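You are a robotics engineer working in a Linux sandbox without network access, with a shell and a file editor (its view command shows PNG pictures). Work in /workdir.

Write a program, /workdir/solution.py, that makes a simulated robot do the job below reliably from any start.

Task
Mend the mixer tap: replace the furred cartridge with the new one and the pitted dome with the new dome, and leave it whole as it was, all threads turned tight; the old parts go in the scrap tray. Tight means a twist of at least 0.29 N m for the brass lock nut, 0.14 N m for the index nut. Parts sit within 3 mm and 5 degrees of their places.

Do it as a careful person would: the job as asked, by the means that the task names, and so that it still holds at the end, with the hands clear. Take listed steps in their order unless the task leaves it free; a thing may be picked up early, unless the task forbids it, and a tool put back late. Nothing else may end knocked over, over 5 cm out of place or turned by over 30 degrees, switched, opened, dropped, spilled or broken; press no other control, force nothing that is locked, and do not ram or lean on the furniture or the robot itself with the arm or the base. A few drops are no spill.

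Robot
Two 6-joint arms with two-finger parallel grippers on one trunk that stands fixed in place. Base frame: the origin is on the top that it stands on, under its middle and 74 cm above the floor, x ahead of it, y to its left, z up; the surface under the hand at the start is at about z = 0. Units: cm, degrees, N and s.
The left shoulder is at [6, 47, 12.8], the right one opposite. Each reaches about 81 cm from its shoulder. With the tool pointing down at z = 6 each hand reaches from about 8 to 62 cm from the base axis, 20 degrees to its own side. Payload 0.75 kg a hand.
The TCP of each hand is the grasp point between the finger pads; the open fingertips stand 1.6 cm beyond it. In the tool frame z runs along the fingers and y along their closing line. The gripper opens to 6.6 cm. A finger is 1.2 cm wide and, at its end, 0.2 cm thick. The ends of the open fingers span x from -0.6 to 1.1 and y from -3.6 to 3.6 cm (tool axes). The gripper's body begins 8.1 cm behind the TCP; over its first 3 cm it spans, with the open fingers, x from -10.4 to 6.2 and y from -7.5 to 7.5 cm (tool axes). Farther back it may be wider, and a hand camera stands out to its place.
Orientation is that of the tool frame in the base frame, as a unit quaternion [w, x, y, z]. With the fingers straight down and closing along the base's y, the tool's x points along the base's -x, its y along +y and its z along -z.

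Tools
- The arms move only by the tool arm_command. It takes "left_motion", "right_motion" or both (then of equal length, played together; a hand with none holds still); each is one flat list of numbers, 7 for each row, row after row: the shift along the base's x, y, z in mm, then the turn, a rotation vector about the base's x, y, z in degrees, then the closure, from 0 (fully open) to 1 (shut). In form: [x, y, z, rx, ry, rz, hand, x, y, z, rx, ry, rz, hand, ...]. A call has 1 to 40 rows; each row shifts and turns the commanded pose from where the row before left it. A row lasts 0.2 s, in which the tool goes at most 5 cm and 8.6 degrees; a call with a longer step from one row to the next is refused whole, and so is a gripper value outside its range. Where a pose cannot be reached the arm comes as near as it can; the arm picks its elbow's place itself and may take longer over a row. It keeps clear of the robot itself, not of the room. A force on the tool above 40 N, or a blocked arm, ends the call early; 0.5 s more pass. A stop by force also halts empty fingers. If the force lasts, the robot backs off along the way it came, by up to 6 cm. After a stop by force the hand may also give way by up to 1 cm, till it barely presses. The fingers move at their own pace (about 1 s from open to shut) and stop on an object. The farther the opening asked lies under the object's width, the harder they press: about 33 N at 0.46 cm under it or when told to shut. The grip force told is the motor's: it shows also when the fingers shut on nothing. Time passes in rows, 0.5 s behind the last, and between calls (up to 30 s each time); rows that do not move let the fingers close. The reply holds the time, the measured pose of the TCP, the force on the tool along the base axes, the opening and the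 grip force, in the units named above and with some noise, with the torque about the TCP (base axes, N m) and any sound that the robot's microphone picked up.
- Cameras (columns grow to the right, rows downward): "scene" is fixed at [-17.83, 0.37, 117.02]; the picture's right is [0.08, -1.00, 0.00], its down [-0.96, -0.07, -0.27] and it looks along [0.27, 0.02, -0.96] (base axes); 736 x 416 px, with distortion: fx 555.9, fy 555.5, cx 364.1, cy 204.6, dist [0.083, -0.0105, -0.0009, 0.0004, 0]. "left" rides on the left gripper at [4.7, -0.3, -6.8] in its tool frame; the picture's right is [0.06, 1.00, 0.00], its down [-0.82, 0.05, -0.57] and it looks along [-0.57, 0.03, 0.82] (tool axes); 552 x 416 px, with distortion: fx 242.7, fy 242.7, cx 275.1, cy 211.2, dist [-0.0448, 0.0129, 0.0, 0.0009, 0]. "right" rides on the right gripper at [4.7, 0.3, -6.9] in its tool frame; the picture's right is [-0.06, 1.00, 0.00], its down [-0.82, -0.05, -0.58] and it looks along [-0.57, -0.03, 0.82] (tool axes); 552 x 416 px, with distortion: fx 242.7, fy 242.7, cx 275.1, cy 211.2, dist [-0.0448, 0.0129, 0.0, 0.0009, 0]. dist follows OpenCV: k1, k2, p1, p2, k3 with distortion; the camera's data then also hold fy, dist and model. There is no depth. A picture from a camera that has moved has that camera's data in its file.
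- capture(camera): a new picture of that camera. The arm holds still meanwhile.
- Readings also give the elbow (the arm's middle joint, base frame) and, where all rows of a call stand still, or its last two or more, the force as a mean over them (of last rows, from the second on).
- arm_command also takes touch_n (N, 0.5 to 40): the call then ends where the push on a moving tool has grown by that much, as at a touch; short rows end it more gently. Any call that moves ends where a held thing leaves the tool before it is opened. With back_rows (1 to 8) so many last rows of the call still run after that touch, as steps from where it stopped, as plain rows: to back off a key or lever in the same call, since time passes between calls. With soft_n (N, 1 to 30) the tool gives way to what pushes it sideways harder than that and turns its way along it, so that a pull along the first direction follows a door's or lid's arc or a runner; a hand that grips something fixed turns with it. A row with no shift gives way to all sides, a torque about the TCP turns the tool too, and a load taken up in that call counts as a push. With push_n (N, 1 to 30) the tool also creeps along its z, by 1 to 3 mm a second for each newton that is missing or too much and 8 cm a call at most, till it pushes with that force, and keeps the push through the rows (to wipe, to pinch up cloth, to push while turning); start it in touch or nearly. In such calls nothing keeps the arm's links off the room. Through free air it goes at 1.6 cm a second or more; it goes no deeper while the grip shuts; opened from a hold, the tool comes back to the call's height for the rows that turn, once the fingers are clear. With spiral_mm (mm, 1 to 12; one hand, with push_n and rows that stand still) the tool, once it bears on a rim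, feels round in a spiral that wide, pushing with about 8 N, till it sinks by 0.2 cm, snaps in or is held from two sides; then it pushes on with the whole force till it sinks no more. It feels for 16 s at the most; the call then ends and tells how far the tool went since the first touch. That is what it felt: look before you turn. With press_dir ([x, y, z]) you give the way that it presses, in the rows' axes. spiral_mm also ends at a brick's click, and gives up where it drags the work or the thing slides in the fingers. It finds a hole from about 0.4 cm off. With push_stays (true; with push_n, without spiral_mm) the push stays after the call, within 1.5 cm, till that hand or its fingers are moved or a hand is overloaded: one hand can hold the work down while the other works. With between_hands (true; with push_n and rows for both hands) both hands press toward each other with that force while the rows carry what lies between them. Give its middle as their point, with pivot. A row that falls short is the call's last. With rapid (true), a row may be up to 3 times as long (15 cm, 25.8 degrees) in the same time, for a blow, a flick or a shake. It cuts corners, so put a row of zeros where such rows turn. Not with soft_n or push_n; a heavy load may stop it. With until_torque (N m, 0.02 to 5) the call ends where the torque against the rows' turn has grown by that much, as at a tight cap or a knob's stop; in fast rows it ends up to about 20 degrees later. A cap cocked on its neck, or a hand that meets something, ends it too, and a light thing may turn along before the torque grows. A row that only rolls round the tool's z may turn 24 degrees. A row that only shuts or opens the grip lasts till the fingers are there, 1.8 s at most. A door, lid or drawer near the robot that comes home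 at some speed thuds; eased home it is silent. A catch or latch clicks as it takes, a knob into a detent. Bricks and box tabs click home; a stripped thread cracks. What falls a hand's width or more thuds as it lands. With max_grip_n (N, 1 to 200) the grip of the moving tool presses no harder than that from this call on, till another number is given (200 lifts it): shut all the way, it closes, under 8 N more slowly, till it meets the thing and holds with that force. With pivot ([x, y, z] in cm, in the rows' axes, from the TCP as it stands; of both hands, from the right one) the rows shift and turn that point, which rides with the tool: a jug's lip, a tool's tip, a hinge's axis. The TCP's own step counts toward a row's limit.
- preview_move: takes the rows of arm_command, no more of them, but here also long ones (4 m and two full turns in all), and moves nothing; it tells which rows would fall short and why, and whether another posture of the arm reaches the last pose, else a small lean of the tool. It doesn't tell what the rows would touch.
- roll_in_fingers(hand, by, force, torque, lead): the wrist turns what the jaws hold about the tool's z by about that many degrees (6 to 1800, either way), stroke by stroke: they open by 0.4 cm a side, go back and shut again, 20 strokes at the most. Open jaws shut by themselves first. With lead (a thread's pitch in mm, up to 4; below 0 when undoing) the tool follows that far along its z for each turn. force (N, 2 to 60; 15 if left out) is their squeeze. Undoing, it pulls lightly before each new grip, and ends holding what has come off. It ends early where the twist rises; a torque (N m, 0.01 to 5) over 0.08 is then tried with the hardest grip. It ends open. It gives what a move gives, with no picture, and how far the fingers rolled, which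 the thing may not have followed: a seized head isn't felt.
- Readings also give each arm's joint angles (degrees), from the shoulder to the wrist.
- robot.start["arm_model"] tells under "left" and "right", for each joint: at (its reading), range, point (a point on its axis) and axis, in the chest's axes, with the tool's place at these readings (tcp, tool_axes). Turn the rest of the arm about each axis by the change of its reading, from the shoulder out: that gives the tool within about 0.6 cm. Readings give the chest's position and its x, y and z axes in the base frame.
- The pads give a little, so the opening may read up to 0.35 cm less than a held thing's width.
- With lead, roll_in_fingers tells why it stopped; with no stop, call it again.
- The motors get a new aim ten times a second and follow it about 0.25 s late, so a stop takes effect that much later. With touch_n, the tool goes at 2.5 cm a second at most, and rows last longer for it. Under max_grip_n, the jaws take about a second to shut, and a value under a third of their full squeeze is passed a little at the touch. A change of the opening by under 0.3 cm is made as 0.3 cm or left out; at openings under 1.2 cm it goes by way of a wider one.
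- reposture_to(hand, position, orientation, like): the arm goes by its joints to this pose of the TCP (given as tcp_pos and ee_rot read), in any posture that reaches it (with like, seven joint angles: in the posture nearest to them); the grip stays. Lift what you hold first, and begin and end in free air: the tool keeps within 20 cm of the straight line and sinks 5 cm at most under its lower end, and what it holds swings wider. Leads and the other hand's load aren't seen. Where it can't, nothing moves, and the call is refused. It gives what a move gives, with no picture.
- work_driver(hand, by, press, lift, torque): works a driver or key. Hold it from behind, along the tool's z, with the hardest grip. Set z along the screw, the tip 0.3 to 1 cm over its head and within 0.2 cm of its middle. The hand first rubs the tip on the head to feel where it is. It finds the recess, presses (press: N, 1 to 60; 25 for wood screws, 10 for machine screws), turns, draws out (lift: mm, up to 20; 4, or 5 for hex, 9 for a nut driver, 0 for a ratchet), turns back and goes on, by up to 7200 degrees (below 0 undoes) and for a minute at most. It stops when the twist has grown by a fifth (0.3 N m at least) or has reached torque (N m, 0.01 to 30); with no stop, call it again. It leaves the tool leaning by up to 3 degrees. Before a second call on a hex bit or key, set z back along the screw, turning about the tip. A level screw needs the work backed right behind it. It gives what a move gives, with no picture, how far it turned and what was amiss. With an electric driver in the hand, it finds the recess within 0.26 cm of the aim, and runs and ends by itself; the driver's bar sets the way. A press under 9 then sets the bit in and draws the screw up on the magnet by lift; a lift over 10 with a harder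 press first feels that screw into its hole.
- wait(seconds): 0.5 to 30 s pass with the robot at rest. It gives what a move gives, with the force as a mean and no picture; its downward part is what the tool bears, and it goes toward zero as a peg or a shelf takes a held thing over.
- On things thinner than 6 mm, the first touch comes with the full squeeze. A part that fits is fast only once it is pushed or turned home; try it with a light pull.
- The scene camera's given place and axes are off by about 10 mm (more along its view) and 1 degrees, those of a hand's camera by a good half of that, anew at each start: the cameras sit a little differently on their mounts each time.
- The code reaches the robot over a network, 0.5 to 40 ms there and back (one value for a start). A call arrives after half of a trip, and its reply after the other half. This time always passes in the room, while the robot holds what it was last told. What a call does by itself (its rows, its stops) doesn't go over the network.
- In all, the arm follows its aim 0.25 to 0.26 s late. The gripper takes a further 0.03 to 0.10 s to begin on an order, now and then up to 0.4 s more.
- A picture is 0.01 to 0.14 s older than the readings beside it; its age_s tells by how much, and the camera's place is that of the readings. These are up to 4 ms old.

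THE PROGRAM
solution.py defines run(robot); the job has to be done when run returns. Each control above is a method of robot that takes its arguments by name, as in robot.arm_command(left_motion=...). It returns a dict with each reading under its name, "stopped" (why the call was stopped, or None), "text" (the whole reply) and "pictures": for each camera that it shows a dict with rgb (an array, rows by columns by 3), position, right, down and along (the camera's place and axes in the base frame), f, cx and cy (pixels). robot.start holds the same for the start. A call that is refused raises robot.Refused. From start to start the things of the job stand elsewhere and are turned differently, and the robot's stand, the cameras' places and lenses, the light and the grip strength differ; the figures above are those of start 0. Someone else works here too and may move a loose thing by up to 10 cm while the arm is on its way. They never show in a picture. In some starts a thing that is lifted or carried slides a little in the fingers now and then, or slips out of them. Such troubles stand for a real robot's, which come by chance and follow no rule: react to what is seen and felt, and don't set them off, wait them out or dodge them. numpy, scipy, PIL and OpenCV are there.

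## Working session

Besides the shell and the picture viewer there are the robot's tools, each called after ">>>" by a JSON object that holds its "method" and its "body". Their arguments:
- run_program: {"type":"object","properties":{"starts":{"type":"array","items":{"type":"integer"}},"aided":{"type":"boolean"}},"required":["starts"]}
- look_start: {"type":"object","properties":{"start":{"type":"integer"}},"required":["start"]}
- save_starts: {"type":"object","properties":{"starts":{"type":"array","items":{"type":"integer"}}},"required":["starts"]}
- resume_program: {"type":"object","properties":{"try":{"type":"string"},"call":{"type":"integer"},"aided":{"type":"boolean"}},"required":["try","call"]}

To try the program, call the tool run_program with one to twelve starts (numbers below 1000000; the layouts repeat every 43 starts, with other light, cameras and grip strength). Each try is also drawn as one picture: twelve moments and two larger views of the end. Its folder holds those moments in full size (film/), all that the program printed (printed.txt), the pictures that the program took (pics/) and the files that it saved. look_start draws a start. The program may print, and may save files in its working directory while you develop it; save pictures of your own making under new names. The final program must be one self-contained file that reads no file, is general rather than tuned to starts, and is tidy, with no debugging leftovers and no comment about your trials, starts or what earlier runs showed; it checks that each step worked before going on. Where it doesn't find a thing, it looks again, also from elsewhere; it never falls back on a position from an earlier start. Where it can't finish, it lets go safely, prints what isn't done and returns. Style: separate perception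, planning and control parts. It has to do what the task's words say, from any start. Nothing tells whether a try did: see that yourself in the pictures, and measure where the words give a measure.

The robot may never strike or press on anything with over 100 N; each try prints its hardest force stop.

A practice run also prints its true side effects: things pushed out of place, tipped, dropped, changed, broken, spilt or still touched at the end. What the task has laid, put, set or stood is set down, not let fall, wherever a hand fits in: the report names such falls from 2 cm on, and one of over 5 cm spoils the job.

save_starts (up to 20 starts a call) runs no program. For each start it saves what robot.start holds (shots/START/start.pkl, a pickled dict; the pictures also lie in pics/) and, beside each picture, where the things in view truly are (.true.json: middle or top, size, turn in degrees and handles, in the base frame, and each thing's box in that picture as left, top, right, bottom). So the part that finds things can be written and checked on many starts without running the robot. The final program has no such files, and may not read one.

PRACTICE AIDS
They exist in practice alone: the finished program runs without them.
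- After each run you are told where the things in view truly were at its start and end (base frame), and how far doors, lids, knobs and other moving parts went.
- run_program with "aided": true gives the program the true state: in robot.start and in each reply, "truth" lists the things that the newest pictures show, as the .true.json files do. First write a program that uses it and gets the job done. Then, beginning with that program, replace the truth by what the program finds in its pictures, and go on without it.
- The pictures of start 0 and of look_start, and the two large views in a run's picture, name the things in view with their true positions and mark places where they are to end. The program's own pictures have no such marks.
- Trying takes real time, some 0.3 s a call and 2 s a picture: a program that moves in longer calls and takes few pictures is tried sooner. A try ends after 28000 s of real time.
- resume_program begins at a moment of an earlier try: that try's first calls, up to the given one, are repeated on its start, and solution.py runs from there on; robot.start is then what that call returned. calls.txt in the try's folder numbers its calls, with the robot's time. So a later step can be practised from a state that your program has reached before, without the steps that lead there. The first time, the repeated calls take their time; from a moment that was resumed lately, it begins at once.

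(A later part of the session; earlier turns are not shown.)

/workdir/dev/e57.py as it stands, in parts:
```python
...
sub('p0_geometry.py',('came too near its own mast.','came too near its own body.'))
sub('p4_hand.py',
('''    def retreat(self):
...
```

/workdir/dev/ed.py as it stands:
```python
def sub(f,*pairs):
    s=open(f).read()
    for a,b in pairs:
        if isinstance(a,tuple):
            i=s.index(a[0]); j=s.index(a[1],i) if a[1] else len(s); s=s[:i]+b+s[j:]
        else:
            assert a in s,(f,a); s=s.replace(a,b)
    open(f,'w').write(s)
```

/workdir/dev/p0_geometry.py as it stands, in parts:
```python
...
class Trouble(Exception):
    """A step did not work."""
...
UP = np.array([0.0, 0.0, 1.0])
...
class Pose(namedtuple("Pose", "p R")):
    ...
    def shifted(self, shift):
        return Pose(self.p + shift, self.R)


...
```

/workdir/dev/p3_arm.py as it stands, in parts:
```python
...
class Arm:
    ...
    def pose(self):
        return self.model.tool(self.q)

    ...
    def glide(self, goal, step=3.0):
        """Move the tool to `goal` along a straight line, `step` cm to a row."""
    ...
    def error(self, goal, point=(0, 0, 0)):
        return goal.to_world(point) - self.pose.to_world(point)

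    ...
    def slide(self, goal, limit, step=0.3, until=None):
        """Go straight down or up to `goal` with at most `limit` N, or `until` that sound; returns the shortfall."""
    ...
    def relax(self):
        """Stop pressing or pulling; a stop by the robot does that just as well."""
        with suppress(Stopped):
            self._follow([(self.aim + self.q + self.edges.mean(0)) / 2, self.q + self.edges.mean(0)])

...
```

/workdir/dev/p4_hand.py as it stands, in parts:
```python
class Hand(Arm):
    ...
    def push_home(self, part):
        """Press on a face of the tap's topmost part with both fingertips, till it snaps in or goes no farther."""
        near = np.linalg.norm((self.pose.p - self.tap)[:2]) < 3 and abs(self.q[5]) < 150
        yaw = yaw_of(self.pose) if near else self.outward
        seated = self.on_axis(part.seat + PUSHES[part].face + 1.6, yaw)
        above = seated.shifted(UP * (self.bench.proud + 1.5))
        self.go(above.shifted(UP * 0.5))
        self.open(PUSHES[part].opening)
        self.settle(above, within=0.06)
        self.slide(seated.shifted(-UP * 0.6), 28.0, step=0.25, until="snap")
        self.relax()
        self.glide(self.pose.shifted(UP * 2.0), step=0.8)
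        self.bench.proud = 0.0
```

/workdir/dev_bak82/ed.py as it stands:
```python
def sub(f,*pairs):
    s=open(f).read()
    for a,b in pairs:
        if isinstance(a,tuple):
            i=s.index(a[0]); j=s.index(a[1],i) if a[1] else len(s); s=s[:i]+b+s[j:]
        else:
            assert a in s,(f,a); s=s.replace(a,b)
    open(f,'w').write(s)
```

```bash
cd /workdir/dev && cat > e58.py <<'EOF'
from ed import sub
sub('p4_hand.py',
('''        self.slide(seated.shifted(-UP * 0.6), 28.0, step=0.25, until="snap")
        self.relax()
        self.glide(self.pose.shifted(UP * 2.0), step=0.8)
        self.bench.proud = 0.0
''','''        self.slide(seated.shifted(-UP * 0.6), 28.0, step=0.25, until="snap")
        proud = -self.error(seated)[2]
        self.relax()
        self.glide(self.pose.shifted(UP * 2.0), step=0.8)
        if proud > 0.4:
            raise Trouble(f"the {part.name} doesn't go home")
        self.bench.proud = 0.0
'''))
EOF
python3 e58.py; sed -n 1,330p p1_see.py
```

```text
# ======================================================================================
# Perception
# ======================================================================================


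def ramp(values, low, high):
    return np.clip((values - low) / (high - low), 0.0, 1.0)


def sample(image, pixels):
    """The image at these pixels, interpolated; 0 outside it. An image of bytes reads from 0 to 1."""
    flat = np.asarray(pixels, np.float32).reshape(-1, 2)
    width = 1024
    padded = np.resize(flat, (-(-max(len(flat), 1) // width) * width, 2)).reshape(-1, width, 2)
    values = cv2.remap(image, padded, None, cv2.INTER_LINEAR, borderMode=cv2.BORDER_CONSTANT, borderValue=0)
    values = values.reshape(-1, *image.shape[2:])[:len(flat)].reshape(*np.shape(pixels)[:-1], *image.shape[2:])
    return values / np.float32(255) if image.dtype == np.uint8 else values


def square_grid(reach, step):
    side = np.arange(-int(reach / step), int(reach / step) + 1) * step
    return np.stack(np.meshgrid(side, side), -1)


def level_grid(reach, step):
    return np.pad(square_grid(reach, step), ((0, 0), (0, 0), (0, 1)))


def grown(mask, size):
    return cv2.dilate(mask.astype(np.uint8), np.ones((size, size), np.uint8)) > 0


def opened(mask, size):
    return cv2.morphologyEx(mask.astype(np.uint8), cv2.MORPH_OPEN, np.ones((size, size), np.uint8)) > 0


def closed(mask, size):
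    return ~opened(~mask, size)


def convex(mask):
    hull = cv2.convexHull(cv2.findNonZero(mask.astype(np.uint8)))
    return cv2.fillConvexPoly(np.zeros(mask.shape, np.uint8), hull, 1) > 0


def patches(mask):
    """The connected parts of a mask."""
    count, labels = cv2.connectedComponents(mask.astype(np.uint8))
    return [labels == label for label in range(1, count)]


class View:
    """A picture with its camera: colours relative to the wooden top, and the run of its edges."""

    def __init__(self, rgb, lens, camera, covered=(), joints=None):
        self.lens, self.camera, self.joints = lens, camera, joints
        self.rgb = cv2.GaussianBlur(np.ascontiguousarray(rgb, np.uint8), (0, 0), 0.7)
        mask = np.full(rgb.shape[:2], 255, np.uint8)
        for polygon in covered:
            cv2.fillPoly(mask, [np.round(polygon).astype(np.int32)], 0)
        self.open = cv2.erode(mask, np.ones((7, 7), np.uint8), borderValue=0)
        tone = np.log(self.rgb + np.float32(8))
        self.paints = self._paints(tone)
        dx, dy = (cv2.Sobel(tone, cv2.CV_32F, *order, scale=1 / 8) for order in ((1, 0), (0, 1)))
        run = np.stack([(dx * dx - dy * dy).mean(2), (2 * dx * dy).mean(2), (dx * dx + dy * dy).mean(2)], -1)
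        run = cv2.GaussianBlur(run, (0, 0), 0.7)
        self.grain = run[..., :2] / (run[..., 2:] + 0.05 ** 2) * (self.open[..., None] > 0)

    def _paints(self, tone):
        blue, green = tone[..., 2] - tone[..., 0], tone[..., 1] - tone[..., 0]
        wood = (blue > -1.1) & (blue < -0.45) & (np.abs(green - 0.38 * blue) < 0.1) & (self.open > 0)
        wood_blue, wood_green = (np.median(blue[wood]), np.median(green[wood])) if wood.sum() > 500 else (-0.73, -0.28)
        self.blueness = cool = blue - wood_blue
        tint = green - wood_green - 0.42 * cool
        paints = {
            "wood": ramp(np.abs(cool), 0.33, 0.23) * ramp(np.abs(tint), 0.10, 0.05),
            "grey": ramp(cool, 0.18, 0.33) * ramp(cool, 1.05, 0.85) * ramp(np.abs(tint), 0.16, 0.10),
            "blue": ramp(cool, 0.8, 1.05) * ramp(tint, -0.25, -0.12),
            "red": ramp(tint, -0.12, -0.25),
            "green": ramp(tint, 0.04, 0.11) * ramp(cool, 0.12, 0.3) * ramp(cool, 1.1, 0.9),
            "brass": ramp(tint, 0.05, 0.12) * ramp(cool, 0.2, 0.0),
        }
        light = tone.mean(2)
        light -= np.median(light[wood] if wood.any() else light)
        paints["white"] = paints["grey"] * ramp(light, -0.2, 0.0)
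        paints["mirror"] = np.maximum(paints["grey"], ramp(light, -0.9, -1.2))  # of the ceiling or of the hand
        return {name: (paint * self.open).astype(np.uint8) for name, paint in paints.items()}

    def pixels(self, points):
        local = self.camera.to_local(points)
        return np.where(local[..., 2:] > 1.0, self.lens.project(local), -1e4)

    def shows(self, paint, points):
        return sample(self.paints[paint], self.pixels(points))

    def sees(self, points):
        return sample(self.open, self.pixels(points))

    def edges_near(self, pixels, normals, reach):
        """The strongest edge across each normal: its place, and whether there is one."""
        steps = np.arange(-reach - 0.75, reach + 0.76, 0.25)
        colours = sample(self.rgb, pixels[:, None] + normals[:, None] * steps[:, None])
        contrast = np.linalg.norm(colours[:, 6:] - colours[:, :-6], axis=2)
        contrast = cv2.GaussianBlur(contrast, (5, 1), 0)
        best = contrast.argmax(1)
        peaked = (best > 0) & (best < contrast.shape[1] - 1)
        found = peaked & (contrast.max(1) > 0.035) & (sample(self.open, pixels) > 0.9)
        return pixels + normals * steps[3:-3][best][:, None], found


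class Shape:
    """A turned part standing on z = 0. A row of its profile, from the foot to the top's middle,
    is (radius, height, whether a rim shows there, the paint up to the next row). `bars` are
    further straight edges; `bore` is the radius of a hole that tells it from things of like outline."""

    SPACING = 0.2

    def __init__(self, profile, bars=(), bore=0.0):
        corners = np.array([row[:2] for row in profile], float)
        self.radii, self.heights = corners.T
        self.radius, self.height = self.radii.max(), self.heights.max()
        self.face = self.heights[self.radii > 0.5 * self.radius].max()
        self.bars, self.bore = np.array(bars, float), bore
        self.size = max(self.height, 2 * self.radius)
        self.angle_step = min(45.0 / self.size, 10.0)  # fine enough for a search
        steps = np.diff(corners, axis=0)
        normals = np.vstack([[0, -1], unit(steps[:, ::-1] * [1, -1]), [0, 1]])
        self.rings = [(self._ring(r, z, self.SPACING), rim, normals[k:k + 2])
                      for k, (r, z, rim, _) in enumerate(profile) if r > 0]
        self.walls = np.array([(*point, -step[0] / step[1]) for corner, step in zip(corners, steps) if step[1] > 0.3
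                               for point in self._along(corner, step, self.SPACING)])
        painted = {}
        for corner, step, normal, (_, _, _, paint) in zip(corners, steps, normals[1:], profile):
            for r, z in self._along(corner, step, 0.3 * self.radius) if paint else ():
                ring = self._ring(r, z, 0.3 * self.radius)
                painted.setdefault(paint, []).append(np.c_[ring, unit(ring * [1, 1, 0]) * normal[0] + UP * normal[1]])
        self.patches = {paint: np.hsplit(np.vstack(rings), 2) for paint, rings in painted.items()}

    @staticmethod
    def _along(first, step, spacing):
        count = int(np.linalg.norm(step) / spacing) + 1
        return first + step * (np.arange(count)[:, None] + 0.5) / count

    @staticmethod
    def _ring(radius, z, spacing):
        count = max(8, int(2 * np.pi * radius / spacing))
        angles = 2 * np.pi * (np.arange(count) + 0.5) / count
        return np.c_[radius * np.cos(angles), radius * np.sin(angles), np.full(count, z)]

    def in_sight(self, points, eye):
        """Which of these points of the part it doesn't hide itself."""
        way = points[:, None] + unit(eye - points)[:, None] * np.geomspace(0.1, 8, 14)[:, None]
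        outer = np.interp(way[..., 2], self.heights + np.arange(len(self.heights)) * 1e-6, self.radii, 0, 0)
        return ~(np.linalg.norm(way[..., :2], axis=2) < outer - 0.03).any(1)

    def painted(self, eye):
        """For each paint that faces `eye`, the points that show it."""
        painted = {}
        for paint, (points, normals) in self.patches.items():
            shown = self.in_sight(points, eye) & ((unit(eye - points) * normals).sum(1) > 0.4)
            if shown.mean() > 0.2:
                painted[paint] = points[shown]
        return painted

    def outline(self, eye):
        """Points of the edges that show from `eye`, and the edges' directions there."""
        points, runs = [], []
        for ring, rim, normals in self.rings:
            sight = eye - ring
            facing = np.c_[(sight[:, :2] * unit(ring[:, :2])).sum(1), sight[:, 2]] @ normals.T > 0
            points.append(ring[rim | (facing[:, 0] != facing[:, 1])])
            runs.append(np.cross(UP, points[-1]))
        r, z, slope = self.walls.T
        cosine = (r + slope * (z - eye[2])) / max(np.linalg.norm(eye[:2]), 1e-3)
        grazed = np.abs(cosine) < 1
        for side in (1, -1):
            angle = np.arctan2(eye[1], eye[0]) + side * np.arccos(cosine[grazed])
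            outward = np.c_[np.cos(angle), np.sin(angle)]
            points.append(np.c_[outward * r[grazed, None], z[grazed]])
            runs.append(np.cross(np.c_[outward, slope[grazed]], points[-1] - eye))
        for first, last in self.bars:
            points.append(self._along(first, last - first, self.SPACING))
            runs.append(np.tile(last - first, (len(points[-1]), 1)))
        points, runs = np.vstack(points), unit(np.vstack(runs))
        shown = self.in_sight(points, eye)
        return points[shown], runs[shown]


def shoulder(radius, height, rounding, paint, steps=3):
    """Profile rows of a rounded edge, from the wall to just short of the top face."""
    return [(radius - rounding * (1 - np.cos(a)), height - rounding * (1 - np.sin(a)), False, paint)
            for a in np.arange(steps) * np.pi / 2 / steps]


def dome_shape(wall, top, bore=0.0):
    return Shape([(2.55, 0, True, None), (2.78, 0, True, wall), *shoulder(2.78, 4.4, 1.2, top, 5),
                  (1.58, 4.4, False, top), (1.3, 4.4, True, None)], bore=bore)


def cartridge_shape(head, stem):
    return Shape([(1.75, 0, True, None), (1.75, 2.85, bool(head), head), (1.75, 5.05, False, head),
                  (1.6, 5.2, False, head), (1.2, 5.2, False, head), (1.2, 6.3, False, head), (1.1, 6.4, False, head),
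                  (0.46, 6.4, True, stem), (0.46, 8.3, False, stem), (0.22, 8.45, False, stem),
                  (0.22, 10.0, False, None)])


class Part:
    """A part of the tap: how high its foot sits on the tap, and where and how wide it is gripped."""

    def __init__(self, name, shape, seat, grip, width):
        self.name, self.shape, self.seat, self.grip, self.width = name, shape, seat, grip, width
        self.opening = min(MAX_OPENING, width + 1.7)


INDEX_NUT = Part("index nut", Shape([
    (0.3, 0, True, None), (1.2, 0, True, None), *shoulder(1.2, 1.6, 0.3, None, 2), (0.9, 1.6, True, "red"),
    (0.65, 1.6, True, None), (0.48, 1.6, True, "blue"), (0, 1.6, False, None)]), seat=19.7, grip=2.0, width=2.3)
LEVER = Part("lever", Shape([
    (0.5, 0, True, None), (2.18, 0, True, None), *shoulder(2.18, 2.4, 0.4, None, 2), (1.85, 2.4, True, "mirror"),
    (0.3, 2.4, True, None)], bars=[[(2.5, y, 2.1), (9, y, 3.3)] for y in (1, -1)]), seat=17.3, grip=2.0, width=4.34)
LOCK_NUT = Part("lock nut", Shape([
    (2.0, 0, True, None), (2.36, 0, True, None), (2.36, 3.3, True, "brass"), (1.35, 3.3, True, None)]),
    seat=13.0, grip=2.7, width=4.7)
OLD_DOME = Part("pitted dome", dome_shape("green", "green"), seat=12.9, grip=3.0, width=5.35)
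NEW_DOME = Part("new dome", dome_shape(None, "grey", bore=1.3), seat=12.9, grip=3.0, width=5.35)
OLD_CARTRIDGE = Part("furred cartridge", cartridge_shape(None, "brass"), seat=10.6, grip=5.5, width=3.37)
NEW_CARTRIDGE = Part("new cartridge", cartridge_shape("blue", None), seat=10.6, grip=5.5, width=3.37)
TAP_BODY = Shape([(2.7, 0, False, None), (2.7, 12.9, True, None), (2.0, 12.9, False, "brass"),
                  (2.0, 13.9, True, "brass"), (1.8, 13.9, True, None)])
MAST_FOOT = Shape([(5.1, 0, True, "grey"), (5.1, 4.2, True, "grey"), (4.5, 4.2, False, None), (3.6, 4.2, False, None),
                   (3.6, 7.0, False, None)])
MAST_PLACE = np.array([-0.2, 0.0, 0.0])
BOARD_HEIGHT, BOARD_HALF, SPOUT_HEADING = 4.3, np.array([4.5, 7.8]), 120.0
TRAY_FLOOR, TRAY_RIM, TRAY_HALF = 0.4, 2.5, 6.2

Sighting = namedtuple("Sighting", "pose score")


def standing(point, yaw=0.0):
    return Pose(np.array(point, float), turn(UP * yaw))


def resting(shape, spot, attitude):
    """The pose of a part that rests on an end or on its side, with its middle over `spot`."""
    axis = attitude[:, 2]
    height = shape.radius if abs(axis[2]) < 0.5 else shape.height / 2
    return Pose(spot + UP * height - axis * shape.height / 2, attitude)


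def drawn(view, shape, pose):
    """The part's outline at `pose`: points in its own frame, their pixels and the normals there."""
    points, runs = shape.outline(pose.to_local(view.camera.p))
    pixels = view.pixels(pose.to_world(points))
    along = view.pixels(pose.to_world(points + 0.01 * runs)) - pixels
    along /= np.linalg.norm(along, axis=1, keepdims=True) + 1e-9
    return points, pixels, np.c_[along[:, 1], -along[:, 0]]


def edge_match(view, pixels, normals):
    """How well the picture's edges run along an outline; leading axes of `pixels` are hypotheses."""
    doubled = np.c_[normals[:, 0] ** 2 - normals[:, 1] ** 2, 2 * normals[:, 0] * normals[:, 1]]
    seen = np.maximum(sample(view.open, pixels).sum(-1), 0.6 * len(normals) + 1)
    return (sample(view.grain, pixels) * doubled).sum((-1, -2)) / seen


def paint_share(view, paint, points):
    """How much of these points shows the paint; leading axes of `points` are hypotheses."""
    pixels = view.pixels(points)
    seen = np.maximum(sample(view.open, pixels).sum(-1), 0.6 * points.shape[-2] + 1e-3)
    return sample(view.paints[paint], pixels).sum(-1) / seen


def judge(view, shape, pose):
    """From 0 to 1: how well both the outline and the colours of the part show at `pose`."""
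    painted = shape.painted(pose.to_local(view.camera.p))
    for chrome in ("grey", "mirror") if on_side(pose) else ():
        painted.pop(chrome, None)  # it mirrors the wood then
    colour = min((paint_share(view, paint, pose.to_world(points)) for paint, points in painted.items()), default=1.0)
    points, pixels, normals = drawn(view, shape, pose)
    score = max(edge_match(view, pixels, normals), 0.0) * ramp(colour, 0.1, 0.55)
    if shape.bore and not leans(pose):
        hole = np.linalg.norm(points[:, :2], axis=1) < shape.bore + 0.05
        score *= ramp(edge_match(view, pixels[hole], normals[hole]), 0.1, 0.5)
    return float(score)


def align(view, shape, pose, reach, depth):
    """Shift the part across the line of sight, and by up to `depth` along it, to the best match."""
    _, pixels, normals = drawn(view, shape, pose)
    middle = view.camera.to_local(pose.to_world(UP * shape.face))
    centre, distance = view.lens.project(middle), np.linalg.norm(middle)
    reach *= view.lens.f / max(middle[2], 3.0)
    shifts = square_grid(reach + 1.5, max(1.2, reach / 12)).reshape(-1, 2)
    steps = min(int(depth / distance / 0.035), 10)
    best = (-1.0, 1.0, np.zeros(2))
    for scale in 1 + 0.035 * np.arange(-steps, steps + 1):
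        scores = edge_match(view, centre + (pixels - centre) / scale + shifts[:, None], normals)
        if scores.max() > best[0]:
            best = (scores.max(), scale, shifts[scores.argmax()])
    moved = unit(view.lens.rays(centre + best[2])[0]) * distance * best[1]
    return pose.shifted(view.camera.R @ (moved - middle))


def spin(views, shape, pose, reach=180.0):
    """Turn the part about its own axis to where its bars match best."""
    poses = [Pose(pose.p, pose.R @ turn(UP * angle)) for angle in np.arange(-reach, reach, 1.5)]
    points = np.vstack([np.linspace(first, last, 20) for first, last in shape.bars])
    runs = np.repeat(shape.bars[:, 1] - shape.bars[:, 0], 20, axis=0)
    inside = np.linspace(*shape.bars.mean(0), 20)

    def match(view, turned):
        pixels = view.pixels(turned.to_world(points))
        along = view.pixels(turned.to_world(points + 1e-3 * runs)) - pixels
        normals = along[:, ::-1] * [1, -1] / (np.linalg.norm(along, axis=1, keepdims=True) + 1e-9)
        return edge_match(view, pixels, normals) + paint_share(view, "grey", turned.to_world(inside))

    return max(poses, key=lambda turned: sum(match(view, turned) for view in views))


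def refine(views, shape, pose, prior, spread):
    """Fit the outline to the edges. `spread`: how far the place and the turn may lie from `prior`."""
    spread = np.maximum(np.asarray(spread, float), 1e-3)
    middle = UP * shape.face

    def moved(x):
        rotation = turn(x[3:]) @ pose.R
        return Pose(pose.to_world(middle) + x[:3] - rotation @ middle, rotation)
```

```bash
cd /workdir/dev && sed -n 330,640p p1_see.py
```

```text
    def misfit(x):
        now = moved(x)
        gaps = np.concatenate([((view.pixels(now.to_world(points)) - edges) * normals).sum(1)
                               for view, points, edges, normals in pairs])
        stray = np.r_[now.to_world(middle) - prior.to_world(middle), rotvec_of(now.R @ prior.R.T)] / spread
        return np.r_[np.sign(gaps) * np.sqrt(np.log1p((gaps / 0.7) ** 2)) * 0.7, stray]

    x = np.zeros(6)
    for reach in (3.0, 2.0, 1.5):
        pairs = []
        for view in views:
            points, pixels, normals = drawn(view, shape, moved(x))
            edges, found = view.edges_near(pixels, normals, reach)
            pairs.append((view, points[found], edges[found], normals[found]))
        x = least_squares(misfit, x, x_scale=np.minimum(spread, [0.3, 0.3, 0.3, 3, 3, 3]), max_nfev=12).x
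    return moved(x)


def colour_seeds(view, shape, near, reach, count):
    """Places around `near`, on its level, where the part's colours stand out from their surroundings."""
    places = level_grid(reach, 0.25 * shape.radius) + near.p
    shown = view.sees(places + near.R[:, 2] * shape.face) > 0
    turned = Pose(np.zeros(3), near.R)
    around = turned.to_world([level(a) * 1.6 * shape.radius + UP * shape.face for a in range(0, 360, 30)])
    contrast = np.zeros(places.shape[:2], np.float32)
    for paint, (points, _) in shape.patches.items():
        points = turned.to_world(points[::len(points) // 40 + 1])
        scores = [paint_share(view, paint, some + points) - 0.6 * paint_share(view, paint, some + around)
                  for some in np.array_split(places[shown][:, None], shown.sum() // 2000 + 1)]
        contrast[shown] += np.concatenate(scores) / len(shape.patches)
    peaks = np.argwhere((contrast >= cv2.dilate(contrast, np.ones((5, 5), np.uint8))) & (contrast > 0.15))
    peaks = sorted(map(tuple, peaks), key=lambda peak: -contrast[peak])[:count]
    return [Pose(places[peak], near.R) for peak in peaks]


def find(view, shape, near, reach, depth=0.3, count=6, guesses=()):
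    """Sightings of a part within `reach` of the pose `near` and `depth` of its level, the best first."""
    sightings = []
    for seed in [*guesses, *colour_seeds(view, shape, near, reach, count)]:
        pose = align(view, shape, seed, 0.3 * shape.radius, depth)
        if len(shape.bars):
            pose = spin([view], shape, pose)
        spread = [3, 3, depth / 2, 0, 0, 10 if len(shape.bars) else 0]
        pose = refine([view], shape, pose, Pose(seed.p, pose.R), spread)
        sightings.append(Sighting(pose, judge(view, shape, pose)))
    return sorted(sightings, key=lambda sighting: -sighting.score)


def most_seen(sightings):
    """The pose that the sightings agree on best, given a list of them for each view; or None."""
    def support(one):
        agreeing = [[seen.score for seen in some if np.linalg.norm(seen.pose.p - one.pose.p) < 1.5]
                    for some in sightings]
        return one.score + sum(max(scores, default=0) for scores in agreeing)

    best = max(itertools.chain(*sightings), key=support, default=None)
    return best and best.pose


def find_held(view, shape, expected):
    """A sighting of the held part, in a frame at the fingers whose x is level and whose y is their closing line.

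    The part may have slid across that line or tipped about it."""
    slides = np.array([(x, 0, z) for x in np.arange(-1.2, 1.21, 0.1) for z in np.arange(-1.8, 1.0, 0.14)])
    swivel = 10 if len(shape.bars) else 0
    centred = Pose(expected.p * [1, 0, 1] - [0, expected.R[1, 2] * shape.height / 2 * by_ends(expected), 0], expected.R)
    options = []
    for tilt in (0, 4, -4, 9, -9, 15, -15):
        pose = Pose(np.zeros(3), turn([0, tilt, 0])) @ centred
        for _ in range(2 if swivel else 1):
            points, _, normals = drawn(view, shape, pose)
            matches = edge_match(view, view.pixels(pose.to_world(points) + slides[:, None]), normals)
            pose = pose.shifted(slides[matches.argmax()])
            if swivel:
                pose = spin([view], shape, pose, 15.0)
        pose = refine([view], shape, pose, pose, [1, 0.1, 1, 0.5, 1.5, swivel])
        options.append((Sighting(pose, judge(view, shape, pose)), abs(tilt)))
    return max(options, key=lambda option: option[0].score - 0.006 * option[1])[0]


def find_on_tap(view, shape, seat, rise):
    """The best sighting of a part on the tap's axis, at most `rise` above its seat."""
    poses = [seat.shifted(UP * z) for z in np.arange(0.0, rise + 0.01, 0.3)]
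    if len(shape.bars):
        poses = [spin([view], shape, pose, 9.0) for pose in poses]
    poses = sorted(poses, key=lambda pose: -judge(view, shape, pose))[:4]
    fits = [refine([view], shape, pose, pose, [0.08, 0.08, 0.3, 0, 0, 5 if len(shape.bars) else 0]) for pose in poses]
    return max((Sighting(pose, judge(view, shape, pose)) for pose in fits), key=lambda sighting: sighting.score)


def best_fit(views, shape, poses, shifts, spread):
    """The best sighting in all views together, from trying each of these poses with each of these shifts."""
    options = []
    for pose in poses:
        matches = 0.0
        for view in views:
            points, _, normals = (some[::3] for some in drawn(view, shape, pose))
            matches += edge_match(view, view.pixels(pose.to_world(points) + shifts[:, None]), normals)
        options.append((matches.max(), pose.shifted(shifts[matches.argmax()])))
    sightings = []
    for _, pose in sorted(options, key=lambda option: -option[0])[:6]:
        if len(shape.bars) and not on_side(pose):
            pose = spin(views, shape, pose)
        for _ in range(2):
            pose = refine(views, shape, pose, pose, spread)
        sightings.append(Sighting(pose, np.mean([judge(view, shape, pose) for view in views])))
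    return max(sightings, key=lambda sighting: sighting.score)


def find_leaning(views, shape, seat, rise):
    """The best sighting of a part that may lean on the tap, at most `rise` above its seat; upright in case of doubt."""
    step, swivel = shape.angle_step, 5 if len(shape.bars) else 0
    rises = UP * np.arange(0, rise, 0.2)[:, None]
    upright = best_fit(views, shape, [seat], rises, [0.08, 0.08, 0.3, 0, 0, swivel])
    tilts = [(x, y, 0) for x, y in square_grid(5 * step, step).reshape(-1, 2) if np.hypot(x, y) < 5.1 * step]
    shifts = (level_grid(1.0, 0.2).reshape(-1, 1, 3) + rises).reshape(-1, 3)
    leaning = best_fit(views, shape, [Pose(seat.p, turn(tilt) @ seat.R) for tilt in tilts], shifts,
                       [0.5, 0.5, 0.5, step, step, swivel])
    return upright if upright.score > leaning.score - 0.06 else leaning


def find_fallen(views, shape, spot):
    """The pose of a part that covers `spot`, upright, on its side or upside down; or None."""
    if len(shape.bars):
        on_sides = [turn([0, 7, 0]) @ turn([side, 0, 0]) for side in (90, -90)]
        reach, tips = 2.6, [np.eye(3), turn([0, -175, 0]), *on_sides]
    else:
        flat_topped = shape.face == shape.height
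        reach, tips = 0.6, [turn([tip, 0, 0]) for tip in ((0, 90, 180) if flat_topped else (0, 90))]
    shifts = level_grid(shape.size / 2 + reach, 0.2).reshape(-1, 3)
    sightings = []
    for tip in tips:
        pointed = len(shape.bars) or abs(tip[2, 2]) < 0.5
        yaws = np.arange(0, 360 if pointed else 1, shape.angle_step)
        poses = [resting(shape, spot, turn(UP * yaw) @ tip) for yaw in yaws]
        sightings.append(best_fit(views, shape, poses, shifts, [0.5, 0.5, 0.2, 0, 0, 5 if pointed else 0]))
    best = max(sightings, key=lambda sighting: sighting.score + (0.0 if leans(sighting.pose) else 0.1))
    return best.pose if best.score > min(0.28, 0.52 / np.sqrt(shape.size)) else None  # short outlines match by chance


def find_covered(views, vacant, shape):
    """The middles of the patches among the `vacant` places where all views show a thing no bigger than the part."""
    step, largest = 0.3, 5 * shape.size * shape.radius
    low, high = vacant.min(0), vacant.max(0)
    places = level_grid((high - low).max() / 2, step) + (low + high) / 2 + UP * shape.radius
    seen = np.sum([view.sees(places) > 0.9 for view in views], 0) >= 2
    free = np.max([view.shows(paint, places) for view in views for paint in ("wood", "red")], 0) > 0.5
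    covered = seen & ~free & (cKDTree(vacant[:, :2]).query(places[..., :2])[0] < 0.75)
    return [places[patch].mean(0) for patch in patches(covered) if 0.5 < patch.sum() * step ** 2 < largest]


def spot_is_bare(view, shape, pose):
    grid = level_grid(shape.radius + 1.5, 0.4)
    disc = grid[np.linalg.norm(grid, axis=2) < shape.radius + 1.5]
    under_bars = [np.linspace(first, last, 12) * [1, 1, 0] for first, last in shape.bars]
    return paint_share(view, "wood", pose.to_world(np.vstack([disc, *under_bars]))) > 0.93


def find_tray(views, near, reach):
    """The red tray's pose, or None unless the pictures show all of its rim."""
    step = 0.25
    places = level_grid(reach, step) + at_height(near, TRAY_RIM)
    red, wood = (np.max([view.shows(paint, places) for view in views], 0) > 0.5 for paint in ("red", "wood"))
    unseen = np.max([view.sees(places) for view in views], 0) < 0.5
    red &= ~wood
    if not red.any():
        return None
    tray = max(patches(grown(red, 3)), key=np.sum) & red
    centre, sides, angle = cv2.minAreaRect(places[tray][:, :2].astype(np.float32))
    cut_off = grown(tray, 3)[unseen].sum() * step > 12
    if cut_off or min(sides) < 2 * TRAY_HALF - 0.5 or max(sides) > 2 * TRAY_HALF + 4:
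        return None
    return standing((*centre, 0), angle + (90 if sides[1] > sides[0] else 0))


def finger_shadows(lens, mount, opening):
    """The two parts of a hand camera's picture that the fingers cover."""
    shadows = []
    for side in (1, -1):
        corners = np.array([[-2.7, 0.6, -5.4], [-0.1, 0, 1.6], [0.9, 0, 1.6], [0.9, 0.2, 1.55], [1.85, 2.3, -3.2]])
        pixels = lens.project(mount.to_local((corners + [0, opening / 2, 0]) * [1, side, 1]))
        heel = pixels[1] + unit(pixels[0] - pixels[1]) * 900
        outer = pixels[-1] + [[side * 25, -22], [side * 900, -60], [side * 900, 900]]
        shadows.append(np.vstack([heel, pixels[1:], outer]))
    return shadows


class Calibration:
    """Finds an arm's errors, and the tap's place, from pictures of the fingers and of the tap."""

    FINGER_EDGES = [([0.886, 0.198, 1.54], [1.83, 2.285, -3.2], np.linspace(0.03, 0.7, 14), 1),
                    ([0.856, 0.007, 1.596], [-0.074, -0.007, 1.565], np.linspace(0.25, 0.75, 5), -1),
                    ([-0.097, -0.006, 1.608], [-2.647, 0.709, -5.373], np.linspace(0.02, 0.9, 16), -1)]
    SCREWS = np.array([[x, y, BOARD_HEIGHT] for x in (3.4, -3.4) for y in (6.6, -6.6)])
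    SPREAD = np.array([1.5, 1, 1, 3, 2, 3, 0.6, 0.5, 0.6, 0.4, 0.4, 0.4])

    def __init__(self, model):
        self.model = model
        self.finger_marks, self.marks = None, []
        self.tap, self.tap_guess, self.tap_spread = np.zeros(3), np.zeros(3), np.ones(3)

    def expect_tap(self, pose, spread, yaw_spread):
        self.tap = np.r_[pose.p[:2], heading(pose.R[:, 0])]
        self.tap_guess, self.tap_spread = self.tap.copy(), np.array([spread, spread, yaw_spread])

    def tap_pose(self, tap=None):
        x, y, yaw = self.tap if tap is None else tap
        return standing((x, y, 0), yaw)

    def _finger_outline(self, mount, opening):
        """Pixels along the fingers' edges, and the outward normals there."""
        points, runs = [], []
        for side, (first, last, shares, outward) in itertools.product((1, -1), self.FINGER_EDGES):
            run = np.subtract(last, first)
            points.append((first + run * shares[:, None] + [0, opening / 2, 0]) * [1, side, 1])
            runs.append(np.tile(run * [1, side, 1] * side * outward * 1e-3, (len(shares), 1)))
        points, runs = np.vstack(points), np.vstack(runs)
        pixels = self.model.lens.project(mount.to_local(points))
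        along = unit(self.model.lens.project(mount.to_local(points + runs)) - pixels)
        return pixels, along[:, ::-1] * [1, -1]

    def fit_fingers(self, rgb, opening):
        """Place the camera on the hand by the fingers' edges; returns the share of them that fits."""
        grey = cv2.GaussianBlur(rgb.astype(np.float32).mean(2), (0, 0), 0.7)
        tone, mount = np.log(grey + 15), self.model.given_mount

        def contrast(shift):
            pixels, normals = self._finger_outline(mount.shifted(shift), opening)
            return np.clip(sample(tone, pixels + 4 * normals) - sample(tone, pixels - 4 * normals), -0.2, 0.7).mean()

        shifts = itertools.product(np.linspace(-1.8, 1.8, 19), np.linspace(-1.4, 1.4, 15), np.linspace(-2, 2, 11))
        self.model.errors[6:] = np.r_[max(shifts, key=contrast), 0, 0, 0]
        for reach in (9, 4, 2):
            pixels, normals = self._finger_outline(self.model.mount(), opening)
            across = pixels[:, None] + normals[:, None] * np.arange(-reach, reach + 0.01, 0.1)[:, None]
            rise = sample(grey, across + normals[:, None]) - sample(grey, across - normals[:, None])
            best = rise.argmax(1)
            inside = np.all((pixels > 12) & (pixels < np.array(grey.shape[::-1]) - 12), axis=1)
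            found = (best > 0) & (best < rise.shape[1] - 1) & (rise.max(1) > 15) & inside
            self.finger_marks = (opening, across[np.arange(len(best)), best], normals, found)
            self.solve()
        return float(np.sum(np.abs(self._finger_misfit(self.model.errors)) < 1.0) / inside.sum())

    def _finger_misfit(self, errors):
        opening, edges, normals, found = self.finger_marks
        return ((self._finger_outline(self.model.mount(errors), opening)[0] - edges) * normals).sum(1)[found]

    def _mark_misfit(self, errors, tap):
        model, pose = self.model, self.tap_pose(tap)
        gaps = [model.lens.project(model.camera(joints, errors).to_local(pose.to_world(points))) - pixels
                for joints, points, pixels in self.marks]
        return np.vstack([np.zeros((0, 2)), *gaps])

    def solve(self):
        def misfit(x):
            return np.r_[x[:12] / self.SPREAD, (x[12:] - self.tap_guess) / self.tap_spread,
                         self._finger_misfit(x[:12]), 2 * self._mark_misfit(x[:12], x[12:]).ravel()]

        x = least_squares(misfit, np.r_[self.model.errors, self.tap], loss="soft_l1", f_scale=1.5, max_nfev=25).x
        self.model.errors, self.tap = x[:12], x[12:]

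    def _screws_in(self, view, reach):
        """The board's screws that show near their expected places: points of the tap, and pixels."""
        blobs = cv2.GaussianBlur(view.blueness, (0, 0), 1.4) - cv2.GaussianBlur(view.blueness, (0, 0), 4)
        around = 8 * np.array([level(a)[:2] for a in range(0, 360, 30)])
        marks = []
        for point, pixel in zip(self.SCREWS, view.pixels(self.tap_pose().to_world(self.SCREWS))):
            window = np.round(pixel) + square_grid(reach, 1.0).reshape(-1, 2)
            peak = window[sample(blobs, window).argmax()]
            top = sample(blobs, peak[None])[0]
            sides = sample(blobs, peak + np.array([[[-1, 0], [1, 0]], [[0, -1], [0, 1]]]))
            if top > max(0.08, sides.max()) and sample(view.paints["wood"], peak + around).min() > 0.4:
                marks.append((point, peak + (sides[:, 0] - sides[:, 1]) / (2 * (sides.sum(1) - 2 * top))))
        return marks

    def fit_tap(self, views, shape, height, reach, screws):
        """Fit to the tap's topmost part, whose foot is at `height`, and to the screws within so many pixels."""
        self.marks = []
        for view in views:
            view.camera = self.model.camera(view.joints)
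            marks = self._screws_in(view, screws) if screws else []
            for seen in find(view, shape, self.tap_pose().shifted(UP * height), reach, depth=0.6 * reach, count=2)[:1]:
                if seen.score > 0.25:
                    marks.append((UP * (height + shape.face), view.pixels(seen.pose.to_world(UP * shape.face))))
            if marks:
                self.marks.append((view.joints, *map(np.array, zip(*marks))))
        self.solve()
        for view in views:
            view.camera = self.model.camera(view.joints)

    def quality(self):
        """How many marks fit to within a pixel."""
        return int(np.sum(np.linalg.norm(self._mark_misfit(self.model.errors, self.tap), axis=1) < 1.0))

    def swing(self, angle):
        """Turn the whole calibrated frame about the shoulder, which pictures of the tap leave open."""
        pivot = at_height(self.model.chain.shoulder, 0)
        self.model.errors[0] += angle
        self.tap = np.r_[(turn(UP * angle) @ (self.tap_pose().p - pivot) + pivot)[:2], self.tap[2] + angle]

    def agree_with(self, tap):
        """Turn and shift the whole calibrated frame so that the tap has this pose in it."""
        self.swing(wrap(heading(tap.R[:, 0]) - self.tap[2]))
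        self.model.chain.shift(tap.p - self.tap_pose().p)
        self.tap[:2] = tap.p[:2]
```

```bash
cd /workdir/dev && ./mk.sh p0_geometry.py p1_see.py p2_plan.py p3_arm.py p4_hand.py p5_job.py x_dev.py
```

```text
(no output)
```

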